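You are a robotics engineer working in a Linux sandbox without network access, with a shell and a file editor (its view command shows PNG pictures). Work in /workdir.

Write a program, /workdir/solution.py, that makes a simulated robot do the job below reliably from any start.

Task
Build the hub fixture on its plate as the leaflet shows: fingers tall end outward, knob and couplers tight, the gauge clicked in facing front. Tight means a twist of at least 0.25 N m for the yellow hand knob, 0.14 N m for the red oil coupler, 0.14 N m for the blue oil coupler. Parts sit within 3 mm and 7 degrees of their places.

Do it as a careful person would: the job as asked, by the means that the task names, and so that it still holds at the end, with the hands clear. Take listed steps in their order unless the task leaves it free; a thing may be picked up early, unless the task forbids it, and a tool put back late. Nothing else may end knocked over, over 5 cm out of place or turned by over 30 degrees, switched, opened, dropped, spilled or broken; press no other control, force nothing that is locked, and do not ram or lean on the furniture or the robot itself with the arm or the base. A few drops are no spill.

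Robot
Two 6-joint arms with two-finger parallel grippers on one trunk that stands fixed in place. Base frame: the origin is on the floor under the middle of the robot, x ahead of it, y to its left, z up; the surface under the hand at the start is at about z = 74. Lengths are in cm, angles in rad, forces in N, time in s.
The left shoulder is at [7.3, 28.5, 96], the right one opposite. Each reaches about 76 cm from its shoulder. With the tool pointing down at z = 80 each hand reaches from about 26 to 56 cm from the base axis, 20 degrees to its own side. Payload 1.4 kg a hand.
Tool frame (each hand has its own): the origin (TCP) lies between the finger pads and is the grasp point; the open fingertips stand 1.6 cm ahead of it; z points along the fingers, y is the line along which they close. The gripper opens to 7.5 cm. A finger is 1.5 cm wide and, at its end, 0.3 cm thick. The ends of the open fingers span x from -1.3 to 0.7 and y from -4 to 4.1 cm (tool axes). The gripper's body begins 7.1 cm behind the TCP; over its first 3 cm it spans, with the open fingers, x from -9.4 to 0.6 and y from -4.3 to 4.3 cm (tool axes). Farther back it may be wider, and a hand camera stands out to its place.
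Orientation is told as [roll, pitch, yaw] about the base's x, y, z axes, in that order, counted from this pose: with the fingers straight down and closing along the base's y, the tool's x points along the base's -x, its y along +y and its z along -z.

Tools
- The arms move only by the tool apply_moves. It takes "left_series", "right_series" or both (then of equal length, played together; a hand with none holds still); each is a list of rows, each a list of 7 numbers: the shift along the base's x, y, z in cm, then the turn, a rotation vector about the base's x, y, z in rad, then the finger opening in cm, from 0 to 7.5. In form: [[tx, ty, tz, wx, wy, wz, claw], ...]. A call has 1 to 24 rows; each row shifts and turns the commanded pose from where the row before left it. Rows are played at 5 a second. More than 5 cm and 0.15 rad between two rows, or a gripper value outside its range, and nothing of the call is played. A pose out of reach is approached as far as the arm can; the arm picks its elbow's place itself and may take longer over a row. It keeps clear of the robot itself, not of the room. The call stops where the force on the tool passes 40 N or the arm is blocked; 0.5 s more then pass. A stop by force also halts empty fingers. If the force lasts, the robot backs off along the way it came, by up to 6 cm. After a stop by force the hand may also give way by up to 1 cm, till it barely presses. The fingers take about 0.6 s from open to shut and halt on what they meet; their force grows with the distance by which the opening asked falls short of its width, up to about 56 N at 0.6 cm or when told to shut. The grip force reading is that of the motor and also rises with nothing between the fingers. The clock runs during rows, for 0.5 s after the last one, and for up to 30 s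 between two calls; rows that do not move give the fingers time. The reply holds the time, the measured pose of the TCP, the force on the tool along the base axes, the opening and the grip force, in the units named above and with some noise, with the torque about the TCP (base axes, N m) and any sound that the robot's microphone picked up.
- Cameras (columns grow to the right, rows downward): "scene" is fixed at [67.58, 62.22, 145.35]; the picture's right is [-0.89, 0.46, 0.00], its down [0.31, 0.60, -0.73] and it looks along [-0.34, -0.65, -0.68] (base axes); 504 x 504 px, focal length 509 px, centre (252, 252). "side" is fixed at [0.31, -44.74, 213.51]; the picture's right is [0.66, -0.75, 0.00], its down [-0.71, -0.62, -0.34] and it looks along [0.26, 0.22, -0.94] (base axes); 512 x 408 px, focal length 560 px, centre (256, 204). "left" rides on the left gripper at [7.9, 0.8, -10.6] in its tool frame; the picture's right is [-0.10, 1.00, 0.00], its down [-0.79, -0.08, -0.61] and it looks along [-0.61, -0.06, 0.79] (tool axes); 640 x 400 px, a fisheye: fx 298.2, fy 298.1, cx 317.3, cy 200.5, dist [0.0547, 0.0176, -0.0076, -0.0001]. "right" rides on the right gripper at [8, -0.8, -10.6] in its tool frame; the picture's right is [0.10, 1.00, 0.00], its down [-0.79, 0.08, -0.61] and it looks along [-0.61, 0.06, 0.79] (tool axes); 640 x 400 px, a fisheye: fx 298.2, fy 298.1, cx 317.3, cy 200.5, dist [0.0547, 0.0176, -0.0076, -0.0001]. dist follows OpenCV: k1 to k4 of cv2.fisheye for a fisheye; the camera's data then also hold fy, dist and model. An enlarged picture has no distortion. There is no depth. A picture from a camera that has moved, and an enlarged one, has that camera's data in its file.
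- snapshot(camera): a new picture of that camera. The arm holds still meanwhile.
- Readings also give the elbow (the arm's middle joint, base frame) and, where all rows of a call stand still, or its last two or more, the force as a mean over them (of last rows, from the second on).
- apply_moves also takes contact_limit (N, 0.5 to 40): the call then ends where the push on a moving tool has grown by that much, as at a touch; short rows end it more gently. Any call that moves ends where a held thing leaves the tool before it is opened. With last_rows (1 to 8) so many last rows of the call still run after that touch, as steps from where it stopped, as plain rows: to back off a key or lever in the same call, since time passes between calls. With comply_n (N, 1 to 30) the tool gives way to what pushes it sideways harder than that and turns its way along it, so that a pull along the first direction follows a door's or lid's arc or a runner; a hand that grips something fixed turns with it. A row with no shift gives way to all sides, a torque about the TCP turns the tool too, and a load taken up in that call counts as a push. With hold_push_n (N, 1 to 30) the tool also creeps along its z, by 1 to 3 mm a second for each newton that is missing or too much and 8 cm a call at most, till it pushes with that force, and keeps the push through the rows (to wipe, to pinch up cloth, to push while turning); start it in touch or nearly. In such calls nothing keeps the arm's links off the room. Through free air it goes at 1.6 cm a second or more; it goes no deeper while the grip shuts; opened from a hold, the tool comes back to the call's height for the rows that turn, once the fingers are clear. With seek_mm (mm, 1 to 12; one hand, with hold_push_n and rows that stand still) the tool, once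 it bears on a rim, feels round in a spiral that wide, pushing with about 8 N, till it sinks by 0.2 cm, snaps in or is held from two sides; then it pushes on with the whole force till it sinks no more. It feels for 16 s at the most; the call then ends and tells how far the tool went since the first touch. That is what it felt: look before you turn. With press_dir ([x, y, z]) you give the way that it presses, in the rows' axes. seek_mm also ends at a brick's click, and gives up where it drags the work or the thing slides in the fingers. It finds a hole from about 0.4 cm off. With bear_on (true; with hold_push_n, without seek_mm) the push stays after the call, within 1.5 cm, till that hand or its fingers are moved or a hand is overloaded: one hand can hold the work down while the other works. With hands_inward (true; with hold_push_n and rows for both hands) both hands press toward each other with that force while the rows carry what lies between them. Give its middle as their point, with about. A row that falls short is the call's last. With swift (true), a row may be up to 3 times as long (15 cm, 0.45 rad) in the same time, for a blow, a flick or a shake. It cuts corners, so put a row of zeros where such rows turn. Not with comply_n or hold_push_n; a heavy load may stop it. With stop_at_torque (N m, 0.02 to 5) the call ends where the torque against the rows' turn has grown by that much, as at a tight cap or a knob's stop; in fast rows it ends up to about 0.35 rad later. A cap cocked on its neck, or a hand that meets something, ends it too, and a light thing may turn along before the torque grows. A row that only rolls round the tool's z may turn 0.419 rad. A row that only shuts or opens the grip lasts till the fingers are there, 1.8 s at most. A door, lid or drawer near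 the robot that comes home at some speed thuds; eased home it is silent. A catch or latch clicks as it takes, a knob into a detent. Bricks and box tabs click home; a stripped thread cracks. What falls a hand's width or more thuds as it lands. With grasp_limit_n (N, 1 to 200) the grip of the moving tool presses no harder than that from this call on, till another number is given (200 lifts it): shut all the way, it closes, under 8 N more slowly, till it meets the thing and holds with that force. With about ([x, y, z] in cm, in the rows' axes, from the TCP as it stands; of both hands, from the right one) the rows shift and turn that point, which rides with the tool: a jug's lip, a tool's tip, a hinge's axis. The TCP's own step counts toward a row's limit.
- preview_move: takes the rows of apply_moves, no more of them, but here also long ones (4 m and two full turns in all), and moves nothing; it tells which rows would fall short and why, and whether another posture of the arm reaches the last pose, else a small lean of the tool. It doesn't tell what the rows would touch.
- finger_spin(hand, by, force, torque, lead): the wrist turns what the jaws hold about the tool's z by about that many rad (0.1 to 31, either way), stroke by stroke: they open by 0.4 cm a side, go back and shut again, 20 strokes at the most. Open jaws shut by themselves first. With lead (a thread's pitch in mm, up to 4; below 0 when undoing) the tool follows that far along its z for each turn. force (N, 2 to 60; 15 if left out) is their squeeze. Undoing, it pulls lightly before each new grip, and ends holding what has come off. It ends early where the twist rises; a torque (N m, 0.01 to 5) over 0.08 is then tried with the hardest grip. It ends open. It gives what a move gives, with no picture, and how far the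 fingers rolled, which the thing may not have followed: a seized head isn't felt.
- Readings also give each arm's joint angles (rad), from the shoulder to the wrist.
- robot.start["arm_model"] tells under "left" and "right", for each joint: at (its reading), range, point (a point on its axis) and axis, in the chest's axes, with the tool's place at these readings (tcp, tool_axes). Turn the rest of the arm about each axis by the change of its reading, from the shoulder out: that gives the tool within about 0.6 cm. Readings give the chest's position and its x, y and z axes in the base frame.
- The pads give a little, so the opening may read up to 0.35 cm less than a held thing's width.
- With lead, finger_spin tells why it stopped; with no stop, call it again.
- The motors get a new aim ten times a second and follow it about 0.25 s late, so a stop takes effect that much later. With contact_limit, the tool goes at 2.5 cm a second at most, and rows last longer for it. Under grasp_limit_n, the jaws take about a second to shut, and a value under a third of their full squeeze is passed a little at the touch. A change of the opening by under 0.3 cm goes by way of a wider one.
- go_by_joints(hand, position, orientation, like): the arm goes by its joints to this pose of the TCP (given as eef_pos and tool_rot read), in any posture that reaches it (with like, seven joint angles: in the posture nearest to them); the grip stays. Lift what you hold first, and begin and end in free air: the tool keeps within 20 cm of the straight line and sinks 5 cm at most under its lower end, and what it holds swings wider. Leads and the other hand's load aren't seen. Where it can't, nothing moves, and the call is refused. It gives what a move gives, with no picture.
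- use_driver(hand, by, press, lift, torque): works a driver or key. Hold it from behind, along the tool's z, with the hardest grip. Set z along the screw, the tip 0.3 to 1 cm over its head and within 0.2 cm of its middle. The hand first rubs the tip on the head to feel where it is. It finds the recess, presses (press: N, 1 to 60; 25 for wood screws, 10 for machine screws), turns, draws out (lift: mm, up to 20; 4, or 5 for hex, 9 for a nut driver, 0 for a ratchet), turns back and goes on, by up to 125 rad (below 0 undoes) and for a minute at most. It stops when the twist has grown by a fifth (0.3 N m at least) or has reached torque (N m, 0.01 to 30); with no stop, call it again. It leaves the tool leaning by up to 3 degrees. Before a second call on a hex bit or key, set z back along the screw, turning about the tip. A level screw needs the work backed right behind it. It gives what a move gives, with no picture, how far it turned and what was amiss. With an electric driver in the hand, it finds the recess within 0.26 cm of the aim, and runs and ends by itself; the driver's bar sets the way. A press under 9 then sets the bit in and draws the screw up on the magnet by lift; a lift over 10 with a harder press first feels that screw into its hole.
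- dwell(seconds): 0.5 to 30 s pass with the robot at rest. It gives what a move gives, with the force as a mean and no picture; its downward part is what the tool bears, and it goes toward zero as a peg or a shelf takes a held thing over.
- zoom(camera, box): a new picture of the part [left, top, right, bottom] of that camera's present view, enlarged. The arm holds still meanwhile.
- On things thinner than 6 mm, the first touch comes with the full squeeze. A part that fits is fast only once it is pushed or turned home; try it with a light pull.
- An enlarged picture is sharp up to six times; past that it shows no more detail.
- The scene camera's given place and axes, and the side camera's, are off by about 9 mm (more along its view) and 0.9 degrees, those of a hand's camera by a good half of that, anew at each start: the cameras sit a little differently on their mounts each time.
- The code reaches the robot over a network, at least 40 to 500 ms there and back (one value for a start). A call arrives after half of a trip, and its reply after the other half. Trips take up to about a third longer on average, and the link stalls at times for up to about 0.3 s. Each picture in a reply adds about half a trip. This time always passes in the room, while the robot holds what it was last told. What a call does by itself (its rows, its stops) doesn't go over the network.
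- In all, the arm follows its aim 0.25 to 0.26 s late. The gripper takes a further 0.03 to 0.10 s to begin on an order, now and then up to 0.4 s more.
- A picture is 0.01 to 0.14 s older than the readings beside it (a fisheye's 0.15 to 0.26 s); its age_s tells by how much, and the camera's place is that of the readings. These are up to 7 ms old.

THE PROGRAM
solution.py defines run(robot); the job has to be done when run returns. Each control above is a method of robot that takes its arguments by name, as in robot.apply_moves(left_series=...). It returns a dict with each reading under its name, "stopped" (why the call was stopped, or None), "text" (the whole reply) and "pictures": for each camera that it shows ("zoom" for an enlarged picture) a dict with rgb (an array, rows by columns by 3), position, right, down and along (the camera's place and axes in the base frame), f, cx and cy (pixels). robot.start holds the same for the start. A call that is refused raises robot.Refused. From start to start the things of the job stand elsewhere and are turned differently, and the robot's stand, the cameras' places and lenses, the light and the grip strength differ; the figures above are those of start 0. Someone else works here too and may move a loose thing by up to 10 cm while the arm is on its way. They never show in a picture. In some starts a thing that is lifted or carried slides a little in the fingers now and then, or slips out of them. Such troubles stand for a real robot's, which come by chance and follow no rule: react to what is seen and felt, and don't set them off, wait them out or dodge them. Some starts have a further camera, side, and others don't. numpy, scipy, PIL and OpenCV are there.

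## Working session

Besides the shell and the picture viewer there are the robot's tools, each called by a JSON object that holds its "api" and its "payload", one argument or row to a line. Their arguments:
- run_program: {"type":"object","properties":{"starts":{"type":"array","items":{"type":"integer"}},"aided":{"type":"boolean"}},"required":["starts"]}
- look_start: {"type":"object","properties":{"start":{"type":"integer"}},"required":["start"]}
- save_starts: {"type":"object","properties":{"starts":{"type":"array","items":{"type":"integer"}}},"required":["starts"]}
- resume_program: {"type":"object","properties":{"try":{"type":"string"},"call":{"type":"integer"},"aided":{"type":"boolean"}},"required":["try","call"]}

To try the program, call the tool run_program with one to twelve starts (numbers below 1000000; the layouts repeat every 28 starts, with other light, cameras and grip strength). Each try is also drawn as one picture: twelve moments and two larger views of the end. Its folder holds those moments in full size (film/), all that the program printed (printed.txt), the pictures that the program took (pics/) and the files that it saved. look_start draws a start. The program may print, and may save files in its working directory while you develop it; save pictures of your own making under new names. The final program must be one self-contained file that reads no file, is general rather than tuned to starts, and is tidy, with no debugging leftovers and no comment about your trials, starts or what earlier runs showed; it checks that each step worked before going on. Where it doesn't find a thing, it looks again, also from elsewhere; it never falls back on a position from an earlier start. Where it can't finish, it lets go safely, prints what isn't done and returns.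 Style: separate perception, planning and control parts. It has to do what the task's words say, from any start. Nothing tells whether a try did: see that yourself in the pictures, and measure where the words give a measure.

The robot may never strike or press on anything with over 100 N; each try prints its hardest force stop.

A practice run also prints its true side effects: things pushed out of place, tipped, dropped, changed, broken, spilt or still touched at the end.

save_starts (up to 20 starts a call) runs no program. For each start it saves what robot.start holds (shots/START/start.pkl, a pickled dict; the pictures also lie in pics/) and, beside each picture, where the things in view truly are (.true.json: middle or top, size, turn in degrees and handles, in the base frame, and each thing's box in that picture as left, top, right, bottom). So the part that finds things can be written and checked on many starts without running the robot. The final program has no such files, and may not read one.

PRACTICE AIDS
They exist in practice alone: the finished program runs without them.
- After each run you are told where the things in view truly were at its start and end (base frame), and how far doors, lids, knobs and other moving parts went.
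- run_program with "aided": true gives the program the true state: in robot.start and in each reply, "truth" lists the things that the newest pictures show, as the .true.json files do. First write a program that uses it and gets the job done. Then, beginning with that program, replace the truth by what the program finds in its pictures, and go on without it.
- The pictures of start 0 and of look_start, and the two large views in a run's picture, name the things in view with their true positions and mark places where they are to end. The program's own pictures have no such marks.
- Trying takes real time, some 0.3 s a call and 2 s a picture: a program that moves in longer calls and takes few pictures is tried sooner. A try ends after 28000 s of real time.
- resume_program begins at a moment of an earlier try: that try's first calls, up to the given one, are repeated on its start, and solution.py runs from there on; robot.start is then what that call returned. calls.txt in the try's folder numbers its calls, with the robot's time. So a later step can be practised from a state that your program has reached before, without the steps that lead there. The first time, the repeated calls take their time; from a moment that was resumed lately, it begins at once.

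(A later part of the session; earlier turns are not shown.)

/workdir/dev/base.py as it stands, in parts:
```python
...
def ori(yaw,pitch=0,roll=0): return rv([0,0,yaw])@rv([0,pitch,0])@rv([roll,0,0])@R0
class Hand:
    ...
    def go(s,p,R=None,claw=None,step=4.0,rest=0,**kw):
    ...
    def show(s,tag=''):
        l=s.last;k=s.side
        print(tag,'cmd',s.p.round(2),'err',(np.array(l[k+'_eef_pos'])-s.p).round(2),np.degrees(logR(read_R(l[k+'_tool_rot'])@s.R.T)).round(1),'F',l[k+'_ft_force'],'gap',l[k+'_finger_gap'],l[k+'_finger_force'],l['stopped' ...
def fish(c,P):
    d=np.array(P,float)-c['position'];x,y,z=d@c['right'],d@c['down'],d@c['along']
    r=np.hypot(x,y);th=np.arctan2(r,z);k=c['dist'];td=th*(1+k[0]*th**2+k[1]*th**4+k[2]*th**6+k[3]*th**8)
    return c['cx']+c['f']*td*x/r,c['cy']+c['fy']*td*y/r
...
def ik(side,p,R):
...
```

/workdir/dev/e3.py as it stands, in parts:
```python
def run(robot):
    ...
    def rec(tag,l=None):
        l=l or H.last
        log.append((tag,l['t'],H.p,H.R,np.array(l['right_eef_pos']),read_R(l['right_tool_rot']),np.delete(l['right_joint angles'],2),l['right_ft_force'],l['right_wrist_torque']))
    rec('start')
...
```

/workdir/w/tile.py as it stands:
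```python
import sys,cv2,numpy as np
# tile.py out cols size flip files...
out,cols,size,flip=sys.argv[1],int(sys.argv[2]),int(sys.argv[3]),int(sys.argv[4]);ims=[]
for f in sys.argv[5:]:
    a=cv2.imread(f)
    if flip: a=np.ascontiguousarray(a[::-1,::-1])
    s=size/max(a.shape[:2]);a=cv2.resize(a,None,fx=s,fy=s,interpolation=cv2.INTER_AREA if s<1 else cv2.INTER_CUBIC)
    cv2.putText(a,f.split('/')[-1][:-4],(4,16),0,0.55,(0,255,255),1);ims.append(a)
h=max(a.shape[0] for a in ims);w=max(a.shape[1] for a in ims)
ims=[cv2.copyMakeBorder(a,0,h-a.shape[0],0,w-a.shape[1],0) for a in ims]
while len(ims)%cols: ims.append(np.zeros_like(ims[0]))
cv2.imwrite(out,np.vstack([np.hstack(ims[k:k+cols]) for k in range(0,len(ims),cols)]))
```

```bash
cd /workdir; cat > w/plot.py <<'E'
import numpy as np,cv2
def plots(series,out,cols=3,w=600,h=260):
    ims=[]
    for title,curves in series:
        im=np.full((h,w,3),255,np.uint8);xs=np.concatenate([c[0] for c in curves]);ys=np.concatenate([c[1] for c in curves])
        x0,x1,y0,y1=xs.min(),xs.max()+1e-9,ys.min(),ys.max()+1e-9
        for k,c in enumerate(curves):
            col=[(255,0,0),(0,0,255),(0,150,0),(150,0,150),(0,150,200),(0,0,0)][k%6]
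            pts=np.c_[10+(np.array(c[0])-x0)/(x1-x0)*(w-20),h-10-(np.array(c[1])-y0)/(y1-y0)*(h-35)].astype(int)
            if len(c)<3: cv2.polylines(im,[pts],False,col,1)
            for p in pts: cv2.circle(im,tuple(map(int,p)),2,col,-1)
        cv2.putText(im,f'{title} x[{x0:.3g},{x1:.3g}] y[{y0:.3g},{y1:.3g}]',(5,15),0,0.5,(0,0,0),1);cv2.rectangle(im,(0,0),(w-1,h-1),(0,0,0));ims.append(im)
    while len(ims)%cols: ims.append(np.zeros_like(ims[0]))
    cv2.imwrite(out,np.vstack([np.hstack(ims[k:k+cols]) for k in range(0,len(ims),cols)]))
E
cat > w/t.py <<'E'
import sys;sys.path[:0]=['dev','w']
from base import *;from plot import plots
S=[]
for st in (0,2):
    log=pickle.load(open(f'runs/006_start{st}/log.pkl','rb'))
    qc=np.array([ik('right',l[2],l[3])[0] for l in log]);qm=np.array([ik('right',l[4],l[5])[0] for l in log]);qr=np.array([l[6] for l in log]);n=np.arange(len(log))
    for j in range(6): S.append((f'{st} j{j} mrad',[(n,1e3*(qc[:,j]-qc[0,j])),(n,1e3*(qm[:,j]-qc[0,j]))]))
    print((1e3*(qm-qr)).std(0))
    for i in range(6): print(log[i][1],(1e3*(qm-qc)[i]).round(1),log[i][4])
plots([(t,[(c[0][:155],c[1][:155]) for c in cs]) for t,cs in S],'w/a.png')
for i in range(153,175): print(log[i][0],(1e3*(qc[i]-qc[i-1])).round(0),(1e3*(qm-qc)[i]).round(1),(log[i][4]-log[i][2]).round(2))
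E
python3 w/t.py
```

```text
[0.64617498 0.91772224 1.2288857  1.17896031 0.84197667 0.78195111]
5.1 [  9.1  -5.3 -43.6  41.2 -20.   11.8] [ 44.11 -14.14  87.27]
6.2 [  9.5  -3.7 -46.2  44.3 -19.1  12.2] [ 44.1  -14.14  87.27]
7.3 [  9.2  -5.7 -43.1  41.  -20.   11.8] [ 44.1  -14.14  87.27]
8.8 [  9.   -5.8 -42.8  40.9 -20.   11.6] [ 44.1  -14.15  87.27]
11.4 [  8.9  -5.8 -42.8  40.9 -19.6  13.6] [ 44.1  -14.15  87.27]
16.0 [  8.6  -6.2 -41.8  40.2 -20.7  13.3] [ 44.09 -14.15  87.26]
[0.68967442 0.81130844 1.22294448 1.14175073 0.93784054 0.82058645]
6.1 [  2.7 -13.2   3.8  -1.3   4.8   4.4] [ 44.02 -14.94  86.42]
7.3 [  2.6 -12.7   5.5  -2.4   5.1   6.3] [ 43.99 -14.95  86.36]
8.4 [  2.4 -12.9   5.8  -2.5   5.    6.1] [ 43.99 -14.96  86.36]
10.0 [  2.3 -13.3   6.8  -3.1   5.    6. ] [ 43.98 -14.97  86.35]
12.7 [  2.1 -11.7   5.1  -1.    4.8   5.8] [ 43.97 -14.98  86.33]
17.3 [  1.3 -11.6   5.4  -1.4   4.7   5.1] [ 43.98 -15.01  86.32]
rand [  9.  50. -61.  57.  27. -38.] [ -3.5 -10.8  11.2  -9.3  -1.9   7.1] [ 0.01 -0.08  0.15]
rand2 [0. 0. 0. 0. 0. 0.] [ -3.8 -12.6  13.7 -12.1  -3.9   6.8] [ 0.01 -0.06  0.16]
rand [-14. -12.  -5. -15. -70.  91.] [ 4.4  1.7 13.4 -1.1  3.7 -4.7] [-0.43 -0.06 -0.39]
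rand2 [0. 0. 0. 0. 0. 0.] [ 4.5  2.2 12.6 -0.8  3.7 -4.6] [-0.42 -0.05 -0.39]
rand [ -0.   9. -17.  40.  58. -66.] [  3.9  -7.3  16.6 -14.8  -4.5   9.4] [-0.18  0.23 -0.12]
rand2 [0. 0. 0. 0. 0. 0.] [  3.8  -5.3  13.8 -12.   -4.7   9.4] [-0.18  0.23 -0.13]
rand [  19.  -26.  131. -121.   13.    6.] [-5.8 17.  -4.1  9.5 -2.   3.8] [-0.21 -0.28 -0.54]
rand2 [0. 0. 0. 0. 0. 0.] [-6.4 17.4 -4.5  9.1 -4.4  1.3] [-0.2  -0.27 -0.55]
rand [-37. -22. -63.  57. -86. -21.] [  7.8   8.8  22.  -12.1   7.6   5.5] [-0.55  0.03 -0.88]
rand2 [0. 0. 0. 0. 0. 0.] [  5.7   7.4  19.3 -10.1   5.7   5.4] [-0.48 -0.   -0.76]
rand [ -1.  36.  23. -65.  36.  26.] [  4.2 -21.8   2.7  -1.2  -5.8  -7.4] [0.09 0.28 0.8 ]
rand2 [0. 0. 0. 0. 0. 0.] [  4.  -22.2   3.7  -1.8  -5.8  -7.5] [0.08 0.27 0.79]
rand [ 38. -23. -43.  83.  39.  30.] [ -4.8   0.4  25.3 -12.9  -1.9  -9.9] [-0.39 -0.38 -0.62]
rand2 [0. 0. 0. 0. 0. 0.] [ -4.1  -0.8  26.8 -15.2  -1.9 -11.2] [-0.38 -0.35 -0.61]
rand [ -41.  -36.   95. -111.  -51.  -62.] [ 7.5 16.6 -3.9  5.1  8.   8.3] [-0.24  0.14 -0.56]
rand2 [0. 0. 0. 0. 0. 0.] [ 6.8 16.1 -3.5  5.3  7.8  7.6] [-0.24  0.11 -0.55]
rand [  42.   53. -117.  149.   55.   89.] [ -2.3 -22.1  19.1 -16.4   1.2  -2.2] [ 0.06 -0.11  0.39]
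rand2 [0. 0. 0. 0. 0. 0.] [ -2.6 -21.7  18.  -15.9  -0.8  -2.4] [ 0.07 -0.08  0.4 ]
rand [ -49.  -98.  176. -160.  -36.  -41.] [ 4.9 14.8  5.5 -0.9  5.   4.7] [-0.34  0.02 -0.69]
rand2 [0. 0. 0. 0. 0. 0.] [ 4.8 13.9  4.  -0.5  5.2  4.6] [-0.29  0.03 -0.62]
rand [ 29.  48. -67.  32.  11. -36.] [ -5.1 -16.1  16.4 -12.6   1.8   6.4] [ 0.02 -0.22  0.23]
rand2 [0. 0. 0. 0. 0. 0.] [ -4.6 -13.2  13.7  -8.8   1.2   5. ] [-0.02 -0.21  0.18]
```

View /workdir/w/a.png

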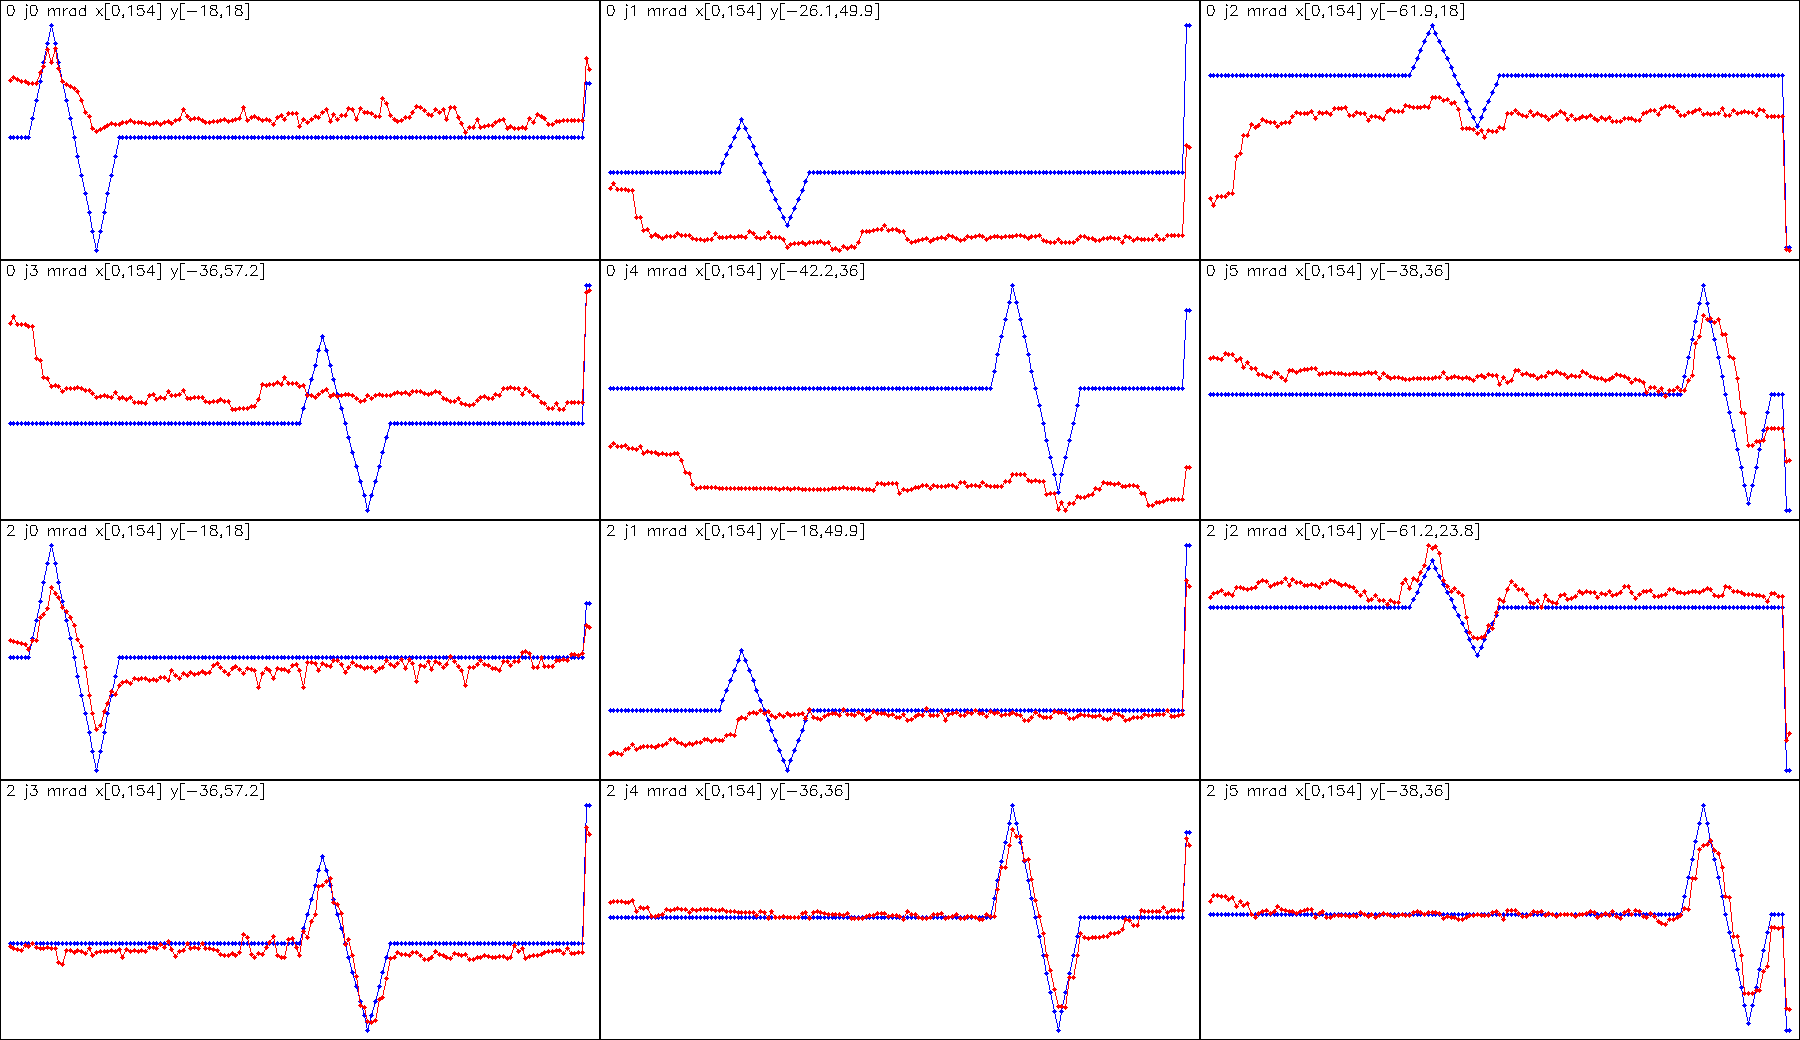

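```bash
cd /workdir; mkdir -p src; cat > src/a_geometry.py <<'E'
import itertools
import math

import cv2
import numpy as np
from scipy import ndimage
from scipy.spatial import ConvexHull
from scipy.spatial.transform import Rotation

# =============================================================================
# Geometry (lengths in cm, angles in rad, poses as 4 x 4 matrices)
# =============================================================================

UP = np.array([0.0, 0.0, 1.0])
DEG = math.pi / 180


def pose(position=(0, 0, 0), rotation=None):
    out = np.eye(4)
    out[:3, 3] = position
    if rotation is not None:
        out[:3, :3] = rotation
    return out


def inverse(frame):
    return pose(-frame[:3, :3].T @ frame[:3, 3], frame[:3, :3].T)


def carry(frame, points):
    return np.asarray(points, float) @ frame[:3, :3].T + frame[:3, 3]


def turn(vector):
    return cv2.Rodrigues(np.asarray(vector, float).reshape(3, 1))[0]


def turn_vector(rotation):
    return Rotation.from_matrix(rotation).as_rotvec()


def about_x(angle):
    return turn((angle, 0, 0))


def about_y(angle):
    return turn((0, angle, 0))


def about_z(angle):
    return turn((0, 0, angle))


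def upright(x, y, z, yaw=0.0):
    return pose((x, y, z), about_z(yaw))


def yaw_of(frame):
    return math.atan2(frame[1, 0] - frame[0, 1], frame[0, 0] + frame[1, 1])


def lean_of(frame):
    return math.acos(np.clip(frame[2, 2], -1, 1))


def wrap(angle, period=2 * math.pi):
    return (angle + period / 2) % period - period / 2


def unit(vector):
    return vector / np.maximum(np.linalg.norm(vector, axis=-1, keepdims=True), 1e-12)


def twist(step):
    return pose(step[:3], turn(step[3:]))


def twist_of(frame):
    return np.r_[frame[:3, 3], turn_vector(frame[:3, :3])]


def blend(first, second, share):
    swing = turn_vector(second[:3, :3] @ first[:3, :3].T)
    return pose(first[:3, 3] + share * (second[:3, 3] - first[:3, 3]),
                turn(share * swing) @ first[:3, :3])


def shifted(frame, offset):
    return pose(frame[:3, 3] + offset, frame[:3, :3])


class Solid:
    """A convex body, given by its corners."""

    def __init__(self, corners):
        self.corners = np.asarray(corners, float)
        planes = np.unique(ConvexHull(self.corners).equations.round(5), axis=0)
        self.normals, self.offsets = planes[:, :3], planes[:, 3]

    def distance(self, points):
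        """A lower bound of the distance of each point, negative inside."""
        return (points @ self.normals.T + self.offsets).max(axis=-1)

    def hides(self, eye, points, margin):
        """Which points lie behind the body, grown by the margin, as seen from the eye."""
        height = self.normals @ eye + self.offsets - margin
        slope = (points - eye) @ self.normals.T
        with np.errstate(divide="ignore", invalid="ignore"):
            share = -height / slope
        enter = np.where(slope < 0, share, 0).max(axis=1)
        leave = np.where(slope >= 0, share, 1).min(axis=1)
        return np.maximum(enter, 0) < np.minimum(leave, 1)


class Shape:
    """The visible edges of a thing and the convex bodies that it is made of."""

    def __init__(self, spacing):
        self.spacing = spacing
        self.points, self.tangents = np.zeros((0, 3)), np.zeros((0, 3))
        self.walls, self.solids = [], []

    def count(self, length):
        return max(2, round(length / self.spacing))

    def line(self, start, end):
        start, end = np.asarray(start, float), np.asarray(end, float)
        count = self.count(np.linalg.norm(end - start))
        shares = (np.arange(count)[:, None] + 1) / (count + 1)
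        self.points = np.vstack([self.points, start + shares * (end - start)])
        self.tangents = np.vstack([self.tangents, np.tile(unit(end - start), (count, 1))])
        return self

    def loop(self, corners):
        for start, end in zip(corners, np.roll(corners, 1, axis=0)):
            self.line(start, end)
        return self

    def ring(self, radius, z, x=0.0, y=0.0):
        angles = np.linspace(0, 2 * math.pi, max(14, self.count(6.3 * radius)), endpoint=False)
        cos, sin = np.cos(angles), np.sin(angles)
        self.points = np.vstack([self.points, np.c_[x + radius * cos, y + radius * sin, z + 0 * cos]])
        self.tangents = np.vstack([self.tangents, np.c_[-sin, cos, 0 * cos]])
        return self

    def prism(self, first, second):
        first, second = np.asarray(first, float), np.asarray(second, float)
        self.loop(first).loop(second)
        for start, end in zip(first, second):
            self.line(start, end)
        self.solids.append(Solid(np.vstack([first, second])))
        return self

    def box(self, x0, x1, y0, y1, z0, z1):
        outline = [(x0, y0), (x1, y0), (x1, y1), (x0, y1)]
        return self.prism([(x, y, z0) for x, y in outline], [(x, y, z1) for x, y in outline])

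    def barrel(self, radius, z0, z1, x=0.0, y=0.0, bevel=(0.0, 0.0)):
        """A round body along z whose two ends may be bevelled; its rims are added with ring."""
        low, high = z0 + bevel[0], z1 - bevel[1]
        self.walls.append((x, y, radius, low, high, self.count(high - low)))
        levels = [(radius - bevel[0], z0), (radius, low), (radius, high), (radius - bevel[1], z1)]
        angles = np.linspace(0, 2 * math.pi, 24, endpoint=False)
        self.solids.append(Solid([(x + r * math.cos(a), y + r * math.sin(a), z)
                                  for r, z in levels for a in angles]))
        return self

    def edges(self, eye):
        """Points and directions of the edges and outlines, and which of them the eye sees."""
        points, tangents = [self.points], [self.tangents]
        for x, y, radius, low, high, count in self.walls:
            towards = math.atan2(eye[1] - y, eye[0] - x)
            spread = math.acos(min(1.0, radius / max(math.hypot(eye[0] - x, eye[1] - y), 1e-6)))
            heights = low + (high - low) * (np.arange(count) + 1) / (count + 1)
            for angle in (towards - spread, towards + spread):
                points.append(np.c_[np.full(count, x + radius * math.cos(angle)),
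                                    np.full(count, y + radius * math.sin(angle)), heights])
                tangents.append(np.tile(UP, (count, 1)))
        points, tangents = np.vstack(points), np.vstack(tangents)
        return points, tangents, ~self.hides(eye, points, -0.012)

    def hides(self, eye, points, margin):
        hidden = np.zeros(len(points), bool)
        for solid in self.solids:
            hidden |= solid.hides(eye, points, margin)
        return hidden

    def distance(self, points):
        return np.min([solid.distance(points) for solid in self.solids], axis=0)

    @property
    def corners(self):
        return np.vstack([solid.corners for solid in self.solids])


E
cat > src/d_edges.py <<'E'
# =============================================================================
# Perception: pictures and the fitting of shapes to their edges
# =============================================================================

class View:
    """One picture with its lens and the camera's pose in the room."""

    def __init__(self, picture, frame=None):
        self.rgb = np.ascontiguousarray(picture["rgb"])
        self.height, self.width = self.rgb.shape[:2]
        self.focal = np.array([picture["f"], picture.get("fy", picture["f"])])
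        self.centre = np.array([picture["cx"], picture["cy"]]) - 0.5
        self.distortion = picture.get("dist")
        self.given = pose(picture["position"], Rotation.from_matrix(np.column_stack(
            [picture["right"], picture["down"], picture["along"]])).as_matrix())
        self.frame = self.given if frame is None else frame
        self.screens = []
        tone = np.log(self.rgb.astype(np.float32) + 24)
        self.tone = cv2.GaussianBlur(tone, (0, 0), 0.8)

    def _bend(self, angle):
        k, square = self.distortion, angle * angle
        return angle * (1 + square * (k[0] + square * (k[1] + square * (k[2] + square * k[3]))))

    def pixels(self, points):
        """Where points given in the camera's own frame appear."""
        flat = points[..., :2]
        if self.distortion is None:
            return flat / np.maximum(points[..., 2:], 1e-3) * self.focal + self.centre
        radius = np.maximum(np.linalg.norm(flat, axis=-1, keepdims=True), 1e-9)
        angle = np.minimum(np.arctan2(radius, points[..., 2:]), 1.4)
        return flat / radius * self._bend(angle) * self.focal + self.centre

    def project(self, points):
        return self.pixels(carry(inverse(self.frame), points))

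    def rays(self, pixels):
        flat = (np.asarray(pixels, float) - self.centre) / self.focal
        if self.distortion is None:
            local = unit(np.concatenate([flat, np.ones_like(flat[..., :1])], axis=-1))
        else:
            radius = np.maximum(np.linalg.norm(flat, axis=-1, keepdims=True), 1e-9)
            angles = np.linspace(0, 1.4, 300)
            angle = np.interp(radius, self._bend(angles), angles)
            local = np.concatenate([flat / radius * np.sin(angle), np.cos(angle)], axis=-1)
        return local @ self.frame[:3, :3].T

    def on_level(self, pixels, z):
        """The points at height z that the pixels show."""
        rays, eye = self.rays(pixels), self.frame[:3, 3]
        return eye + rays * (z - eye[2]) / np.minimum(rays[..., 2:], -0.02)

    def inside(self, pixels, border=3):
        within = ((pixels >= border) & (pixels < np.array([self.width, self.height]) - border)).all(axis=-1)
        if self.distortion is not None:
            within &= np.linalg.norm((pixels - self.centre) / self.focal, axis=-1) < 1.15
        return within

    def screened(self, points, others=(), margin=0.12):
        """Which points (camera frame) lie behind the hand or behind the other things."""
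        hidden = np.zeros(len(points), bool)
        to_camera = inverse(self.frame)
        for shape, frame in self.screens + [(shape, to_camera @ frame) for shape, frame in others]:
            back = inverse(frame)
            hidden |= shape.hides(back[:3, 3], carry(back, points), margin)
        return hidden

    def sample(self, image, pixels):
        pixels = pixels.astype(np.float32)
        return cv2.remap(image, pixels[..., 0], pixels[..., 1], cv2.INTER_LINEAR,
                         borderMode=cv2.BORDER_REPLICATE)

    def crossings(self, pixels, normals, reach, keep=4):
        """Offsets and strengths of the clearest edges that cross each normal."""
        steps = np.arange(-reach - 2, reach + 3.0)
        sideways = normals[:, ::-1] * (1, -1)
        line = pixels[:, None] + steps[None, :, None] * normals[:, None]
        profile = sum(self.sample(self.tone, line + side * sideways[:, None]) for side in (-2, -1, 0, 1, 2)) / 5
        change = np.linalg.norm(profile[:, 2:] - profile[:, :-2], axis=2)
        before, middle, after = change[:, :-2], change[:, 1:-1], change[:, 2:]
        peak = (middle >= before) & (middle > after) & (middle > 0.035)
        offsets = steps[2:-2] + 0.5 * (before - after) / np.minimum(before + after - 2 * middle, -1e-6)
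        strengths = np.where(peak, middle, 0)
        best = np.argsort(-strengths, axis=1)[:, :keep]
        return np.take_along_axis(offsets, best, 1), np.take_along_axis(strengths, best, 1)


def seen_edges(view, shape, local, others=()):
    """The visible edge points of a shape that has the pose local in the camera's frame."""
    points, tangents, seen = shape.edges(inverse(local)[:3, 3])
    placed = carry(local, points)
    pixels = view.pixels(placed)
    along = view.pixels(carry(local, points + 0.01 * tangents)) - pixels
    seen &= view.inside(pixels) & (placed[:, 2] > 1)
    seen[seen] = ~view.screened(placed[seen], others)
    return points[seen], pixels[seen], unit(along[seen])[:, ::-1] * (1, -1), seen


def edge_slopes(view, local, points, normals):
    """Pixels of the points, and how they move along the normals with a twist of the shape."""
    pixels = view.pixels(carry(local, points))
    placed = carry(local, points)
    slide = np.stack([((view.pixels(placed + 0.01 * axis) - pixels) * normals).sum(axis=1) / 0.01
                      for axis in local[:3, :3].T], axis=1)
    return pixels, np.hstack([slide, np.cross(points, slide)])


class Fit:
    """A fitted pose in the room, the share of edges that bear it out, and its information matrix."""

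    def __init__(self, frame, support=0.0, count=0, information=None):
        self.frame, self.support, self.count, self.information = frame, support, count, information


def fit_shape(view, shape, guess, spread, reaches=(8, 4, 3), others=(), prior=None):
    """Move a shape onto the picture's edges; spread tells how far each twist axis may stray from the prior."""
    local = inverse(view.frame) @ guess
    anchor = inverse(view.frame) @ (guess if prior is None else prior)
    stiffness = np.diag(np.asarray(spread, float) ** -2) if np.ndim(spread) == 1 else spread
    for reach in reaches:
        points, origin, normals, _ = seen_edges(view, shape, local, others)
        if len(points) < 8:
            return Fit(guess)
        offsets, strengths = view.crossings(origin, normals, reach)
        clarity = strengths / (strengths + 0.12)
        for width in (0.6 * reach, 0.45 * reach, 0.3 * reach, 0.3 * reach):
            width = max(width, 0.7)
            pixels, slopes = edge_slopes(view, local, points, normals)
            misses = offsets - ((pixels - origin) * normals).sum(axis=1)[:, None]
            votes = clarity * np.exp(-0.5 * (misses / width) ** 2)
            best = votes.argmax(axis=1)[:, None]
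            miss, vote = np.take_along_axis(misses, best, 1)[:, 0], np.take_along_axis(votes, best, 1)[:, 0]
            weights = vote / (2.0 * width) ** 2
            information = slopes.T @ (slopes * weights[:, None])
            pull = slopes.T @ (weights * miss) - stiffness @ twist_of(inverse(anchor) @ local)
            local = local @ twist(np.linalg.solve(information + stiffness, pull))
    return Fit(view.frame @ local, float(np.mean((np.abs(miss) < 1.2) & (vote > 0))), len(points), information)


E
cat > dev/lib.py <<'E'
import glob,os,sys,pickle,json,time
exec(''.join(open(f).read() for f in sorted(glob.glob('/workdir/src/*.py'))))
def load_pic(path):
    p=json.load(open(path+'.json'));p['rgb']=cv2.imread(path+'.png')[...,::-1];return p
def overlay(view,items,scale=1,others=(),img=None):
    im=cv2.resize(view.rgb[...,::-1],None,fx=scale,fy=scale,interpolation=cv2.INTER_CUBIC) if img is None else img
    for k,(shape,frame) in enumerate(items):
        _,px,_,_=seen_edges(view,shape,inverse(view.frame)@frame,others)
        for p in (px+0.5)*scale-0.5: cv2.circle(im,(int(round(p[0]*16)),int(round(p[1]*16))),12,[(0,255,0),(0,0,255),(255,0,255),(0,255,255)][k%4],-1,cv2.LINE_AA,4)
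    return im
def tile(ims,out,cols=3,size=None):
    if size: ims=[cv2.resize(a,None,fx=size/max(a.shape[:2]),fy=size/max(a.shape[:2]),interpolation=cv2.INTER_AREA) for a in ims]
    h=max(a.shape[0] for a in ims);w=max(a.shape[1] for a in ims)
    ims=[cv2.copyMakeBorder(a,0,h-a.shape[0],0,w-a.shape[1],0) for a in ims]
    while len(ims)%cols: ims.append(np.zeros_like(ims[0]))
    cv2.imwrite(out,np.vstack([np.hstack(ims[k:k+cols]) for k in range(0,len(ims),cols)]))
def label(im,t): cv2.putText(im,str(t),(4,16),0,0.5,(0,255,255),1);return im
np.set_printoptions(precision=3,suppress=True,linewidth=200)
E
cat > dev/e4.py <<'E'
def run(robot):
    L=Hand(robot,'left');H=Hand(robot,'right');log=[]
    def z(cam,box):
        r=robot.zoom(camera=cam,box=box);log.append((cam,L.last,r['pictures']['zoom']))
    def s(cam):
        r=robot.snapshot(camera=cam);log.append((cam,L.last,r['pictures'][cam]))
    def both(pl,Rl,pr,Rr,claw):
        print(ik('left',np.array(pl,float),Rl)[1],ik('right',np.array(pr,float),Rr)[1])
        H.go(pr,Rr,claw,rest=4);L.go(pl,Rl,claw,rest=4)
    for claw in (7.5,4,1.2,0):
        both([32,30,90],ori(0),[30,-48,90],ori(0),claw);z('left',[190,90,450,350]);z('right',[190,90,450,350])
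    both([34,30,98],ori(0),[32,-25,98],ori(0),3)
    for Rl,Rr,pl,pr in ((ori(-1.2,-0.9),ori(0),[36,6,102],[36,-14,97]),(ori(-1.2,-0.9),ori(1.57),[36,8,102],[36,-18,97]),(ori(-1.2,-0.9),ori(-1.0),[36,8,102],[36,-14,97])):
        H.go(pr,Rr);both(pl,Rl,pr,Rr,3);s('left');z('left',[200,0,440,240]);z('scene',[150,0,350,200]);s('scene')
    pickle.dump(log,open('log.pkl','wb'))
E
cat dev/base.py dev/e4.py > solution.py
```

```text
(no output)
```

{"api": "run_program", "payload": {
  "starts": [0],
  "aided": true
}}

```text
start 0: the program ran to its end; ended at 44 s after 39 calls; force stops 0; side effects: none; picture: runs/007_start0/film.png
truly, at the start (base frame, cm): steel dowel middle [28.8, 6.6, 75.4], turned -17.0 degrees; brass stop pin middle [45.6, -33.4, 75.8], turned -6.0 degrees; steel dowel middle [22.0, -18.0, 75.4], turned -93.0 degrees; brass stop pin middle [30.8, -23.5, 75.8], turned 180.0 degrees; grey fixture body middle [48.6, 5.1, 75.6], turned -166.0 degrees; rest finger middle [34.0, -31.8, 75.7], turned 1.0 degrees; rest finger middle [33.2, -36.9, 75.7], turned -18.0 degrees; rest finger middle [39.8, -36.3, 75.7], turned 3.0 degrees; rest finger middle [40.5, -43.6, 75.7], turned -32.0 degrees; rest finger middle [55.4, -23.9, 75.7], turned -10.0 degrees; rest finger middle [50.1, -37.9, 75.7], turned -26.0 degrees; rest finger middle [58.2, -37.8, 75.7], turned 16.0 degrees; rest finger middle [49.3, -47.5, 75.7], turned -27.0 degrees; red spring middle [33.0, 10.3, 75.1], turned 8.0 degrees; slotted collet middle [50.1, 30.3, 75.7], turned 132.0 degrees; black spreader cone middle [23.1, -9.5, 75.2], turned -97.0 degrees
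truly, at the end (base frame, cm): steel dowel middle [28.8, 6.6, 75.4], turned -17.0 degrees; brass stop pin middle [45.6, -33.4, 75.8], turned -6.0 degrees; steel dowel middle [22.0, -18.0, 75.4], turned -93.0 degrees; brass stop pin middle [30.8, -23.5, 75.8], turned 180.0 degrees; grey fixture body middle [48.6, 5.1, 75.6], turned -166.0 degrees; rest finger middle [34.0, -31.8, 75.7], turned 1.0 degrees; rest finger middle [33.2, -36.9, 75.7], turned -18.0 degrees; rest finger middle [39.8, -36.3, 75.7], turned 3.0 degrees; rest finger middle [40.5, -43.6, 75.7], turned -32.0 degrees; rest finger middle [55.4, -23.9, 75.7], turned -10.0 degrees; rest finger middle [50.1, -37.9, 75.7], turned -26.0 degrees; rest finger middle [58.2, -37.8, 75.7], turned 16.0 degrees; rest finger middle [49.3, -47.5, 75.7], turned -27.0 degrees; red spring middle [33.0, 10.3, 75.1], turned 8.0 degrees; slotted collet middle [50.1, 30.3, 75.7], turned 132.0 degrees; black spreader cone middle [23.1, -9.5, 75.2], turned -97.0 degrees
0.5274983442147374 0.4984305783301959
0.5274983442147374 0.4984305783301959
0.5274983442147374 0.4984305783301959
0.5274983442147374 0.4984305783301959
0.19961692802639064 0.21023962527221962
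1.0083017926779663 0.16920042602662244
0.9669554883647986 0.22241232711675019
0.9669554883647986 0.21748204186133147
```

```bash
cd /workdir; ls runs/007_start0/pics/*.png | xargs -n1 basename | tr '\n' ' '; python3 w/tile.py w/a.png 4 480 0 $(ls runs/007_start0/pics/*.png | tail -n +5)
```

```text
000_left.png 000_right.png 000_scene.png 000_side.png 004_zoom.png 005_zoom.png 008_zoom.png 009_zoom.png 013_zoom.png 014_zoom.png 018_zoom.png 019_zoom.png 027_left.png 028_zoom.png 029_zoom.png 030_scene.png 035_left.png 036_zoom.png 037_zoom.png 038_scene.png 043_left.png 044_zoom.png 045_zoom.png 046_scene.png 
```

View /workdir/w/a.png

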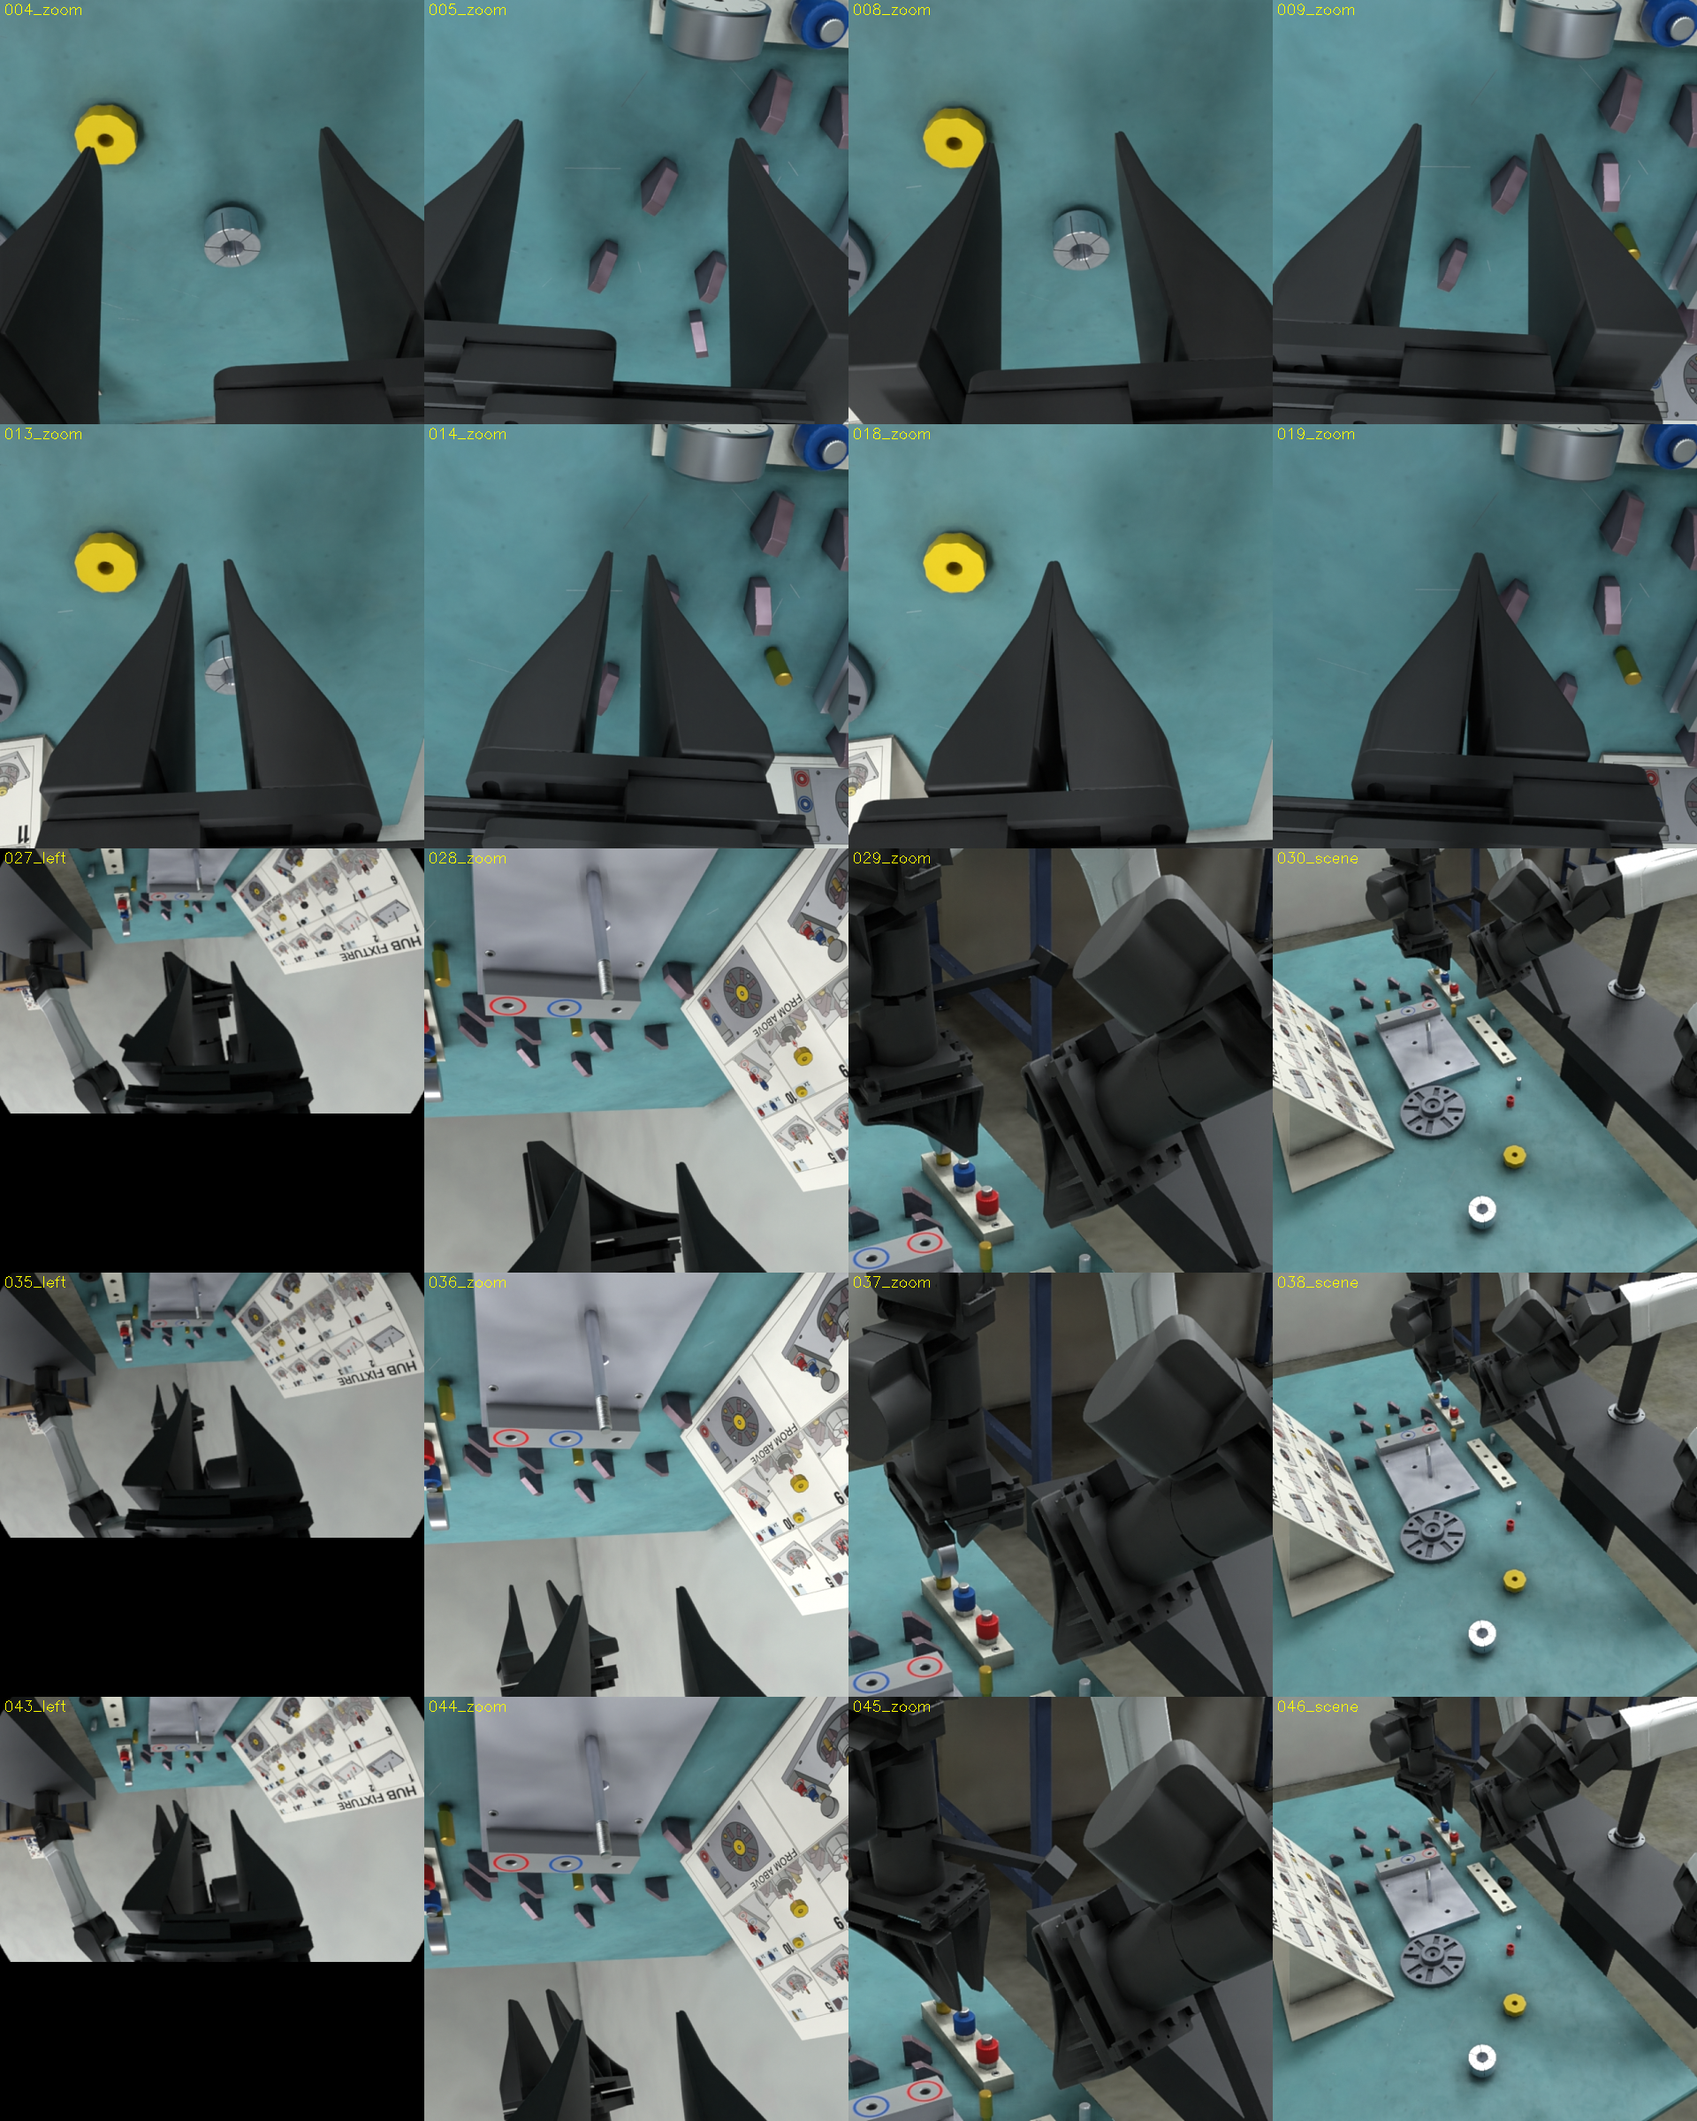

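```bash
cd /workdir; cat > dev/multi.py <<'E'
# offline multi-view fit of shape parameters
exec(open('/workdir/dev/lib.py').read())
_counts=[None,None]
_orig=Shape.count
def _count(self,length):
    if _counts[1] is not None: return next(_counts[1])
    c=_orig(self,length)
    if _counts[0] is not None: _counts[0].append(c)
    return c
Shape.count=_count
def refine(factory,par,free,obs,reach=3,rounds=3,sig=0.3,verbose=True):
    """obs: list of dict(view,frame,spread,others,prior)"""
    par=dict(par)
    for it in range(rounds):
        _counts[:]=[[],None];sh=factory(par);cs=_counts[0];var=[]
        for k in free:
            _counts[:]=[None,iter(cs)];var.append(factory({**par,k:par[k]+0.01}))
        _counts[:]=[None,None]
        H=np.eye(len(free))/sig**2;g=np.zeros(len(free));sup=[]
        for o in obs:
            v=o['view'];f=fit_shape(v,sh,o['frame'],o['spread'],(reach,3),o.get('others',()),o.get('prior'));o['frame']=f.frame;o['fit']=f;sup.append(f.support)
            if f.count<10: continue
            loc=inverse(v.frame)@f.frame;pts,px,nr,seen=seen_edges(v,sh,loc,o.get('others',()))
            off,st=v.crossings(px,nr,reach);w=max(0.8,0.4*reach);vote=st/(st+0.12)*np.exp(-0.5*(off/w)**2);b=vote.argmax(1)[:,None]
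            miss=np.take_along_axis(off,b,1)[:,0];wt=np.take_along_axis(vote,b,1)[:,0]/(2*w)**2
            _,J=edge_slopes(v,loc,pts,nr);eye=inverse(loc)[:3,3]
            K=np.stack([((v.pixels(carry(loc,s.edges(eye)[0][seen]))-px)*nr).sum(1)/0.01 for s in var],1)
            A=J.T@(J*wt[:,None])+np.diag(np.asarray(o['spread'],float)**-2);B=J.T@(K*wt[:,None])
            H+=K.T@(K*wt[:,None])-B.T@np.linalg.solve(A,B);g+=K.T@(wt*miss)
        d=np.linalg.solve(H,g)
        for k,x in zip(free,d): par[k]+=x
    sd=np.sqrt(np.diag(np.linalg.inv(H)))
    if verbose: print('support',np.round(np.mean(sup),3),' '.join(f'{k}={par[k]:.3f}({s:.3f})' for k,s in zip(free,sd)))
    return par
def crude_hand(gap):
    s=Shape(1);h=gap/2
    for m in (1,-1):
        a=[(x,m*y,1.7) for x in(-0.7,0.7) for y in (h-0.2,h+0.5)];b=[(x,m*y,-0.5) for x in(-1.4,0.8) for y in (h-0.2,h+1)];c=[(x,m*y,-7) for x in(-6,1) for y in (h-0.2,h+3.6)]
        s.solids+=[Solid(a+b),Solid(b+c)]
    s.solids.append(Solid([(x,y,z) for x in (-9.4,1.2) for y in (-h-3.6,h+3.6) for z in (-6.2,-20)]));return s
R0=np.diag([-1.,1,-1])
def read_pose(l,k): return pose(l[k+'_eef_pos'],Rotation.from_euler('xyz',l[k+'_tool_rot']).as_matrix()@R0)
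def mk_view(k,l,pic):
    v=View(pic);v.tool=read_pose(l,k);v.side=k;v.l=l;v.screens=[(crude_hand(l[k+'_finger_gap']),inverse(v.given)@v.tool)];return v
def plate(p):
    s=Shape(0.5)
    s.box(-p['hx'],p['hx'],p['y0'],p['y1'],-p['th'],0).box(-p['mx'],p['mx'],p['py']-p['mw'],p['py']+p['mw'],0,p['mh'])
    for m in (1,-1):
        s.ring(p['dr'],0,m*p['dx'],-m*p['dy'])
        for y in (p['s0'],p['s1']): s.ring(p['sr'],p['sz'],m*p['sx'],y).ring(p['si'],p['sz'],m*p['sx'],y)
    for x in (-p['px'],0):
        for r in ('ro','ri','pr'): s.ring(p[r],p['mh'],x,p['py'])
    s.ring(p['gr'],p['mh'],p['px'],p['py'])
    s.barrel(p['tr'],0,p['tz']).ring(p['tt'],p['tz'])
    return s
PL=dict(hx=8.5,y0=-17.3,y1=9.0,th=1.5,mx=8.2,py=-14.75,mw=2.0,mh=2.4,dr=0.72,dx=2.143,dy=5.174,s0=-10.15,s1=7.95,sr=0.45,si=0.2,sz=0.1,sx=7.42,px=5.95,ro=1.8,ri=1.55,pr=0.6,gr=0.6,tr=0.5,tz=9.4,tt=0.45)
def score(v,sh,fr,reach=2):
    pts,px,nr,_=seen_edges(v,sh,inverse(v.frame)@fr)
    if len(pts)<20: return 0
    off,st=v.crossings(px,nr,reach,1);return (st/(st+0.12)).sum()
E
cat > w/t.py <<'E'
exec(open('dev/multi.py').read())
log=pickle.load(open('runs/005_start0/log.pkl','rb'));obs=[];sh=plate(PL);P0=upright(42.53,-10.4,75.3,0.02);ims=[]
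for k,l,pic,_,_ in log:
    if 'dist' in pic: continue
    v=mk_view(k,l,pic);e=np.array([-2,1.8,0.3] if k=='right' else [2.5,-2.7,-1.3])*DEG
    v.frame=pose(v.given[:3,3],turn(e)@v.given[:3,:3])
    f=fit_shape(v,sh,P0,[2,2,2,.1,.1,.1],(24,16,8,4,3));print(k,round(f.support,2),f.count,end='; ')
    obs.append(dict(view=v,frame=f.frame,spread=[2,2,2,.1,.1,.1]))
free=[k for k in PL if k not in('hx',)]
p=refine(plate,PL,free,obs,5,4);p=refine(plate,p,free,obs,3,6)
json.dump(p,open('w/plate.json','w'))
tile([label(overlay(o['view'],[(plate(p),o['frame'])]),round(o['fit'].support,2))[:420] for o in obs[3:9]],'w/a.png',3)
E
time python3 w/t.py
```

```text
right 0.74 635; right 0.59 241; right 0.73 626; right 0.75 597; right 0.69 576; left 0.77 409; left 0.71 426; left 0.77 579; left 0.6 345; left 0.72 441; support 0.876 y0=-16.950(0.071) y1=8.990(0.035) th=1.545(0.070) mx=7.970(0.030) py=-14.432(0.045) mw=2.032(0.022) mh=2.496(0.041) dr=0.619(0.024) dx=2.096(0.034) dy=5.062(0.036) s0=-9.961(0.045) s1=7.782(0.036) sr=0.198(0.016) si=0.191(0.016) sz=0.128(0.035) sx=7.276(0.019) px=5.774(0.028) ro=1.812(0.023) ri=1.512(0.025) pr=0.515(0.029) gr=0.492(0.043) tr=0.477(0.019) tz=9.373(0.077) tt=0.411(0.031)
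support 0.9 y0=-16.925(0.045) y1=9.018(0.022) th=1.581(0.046) mx=7.970(0.019) py=-14.424(0.028) mw=2.033(0.014) mh=2.533(0.025) dr=0.615(0.015) dx=2.099(0.021) dy=5.065(0.022) s0=-9.957(0.028) s1=7.798(0.022) sr=0.192(0.009) si=0.192(0.009) sz=0.145(0.021) sx=7.277(0.012) px=5.774(0.017) ro=1.810(0.014) ri=1.510(0.015) pr=0.518(0.019) gr=0.495(0.028) tr=0.485(0.012) tz=9.449(0.048) tt=0.385(0.019)
real	0m7.933s
user	0m7.858s
sys	0m0.232s
```

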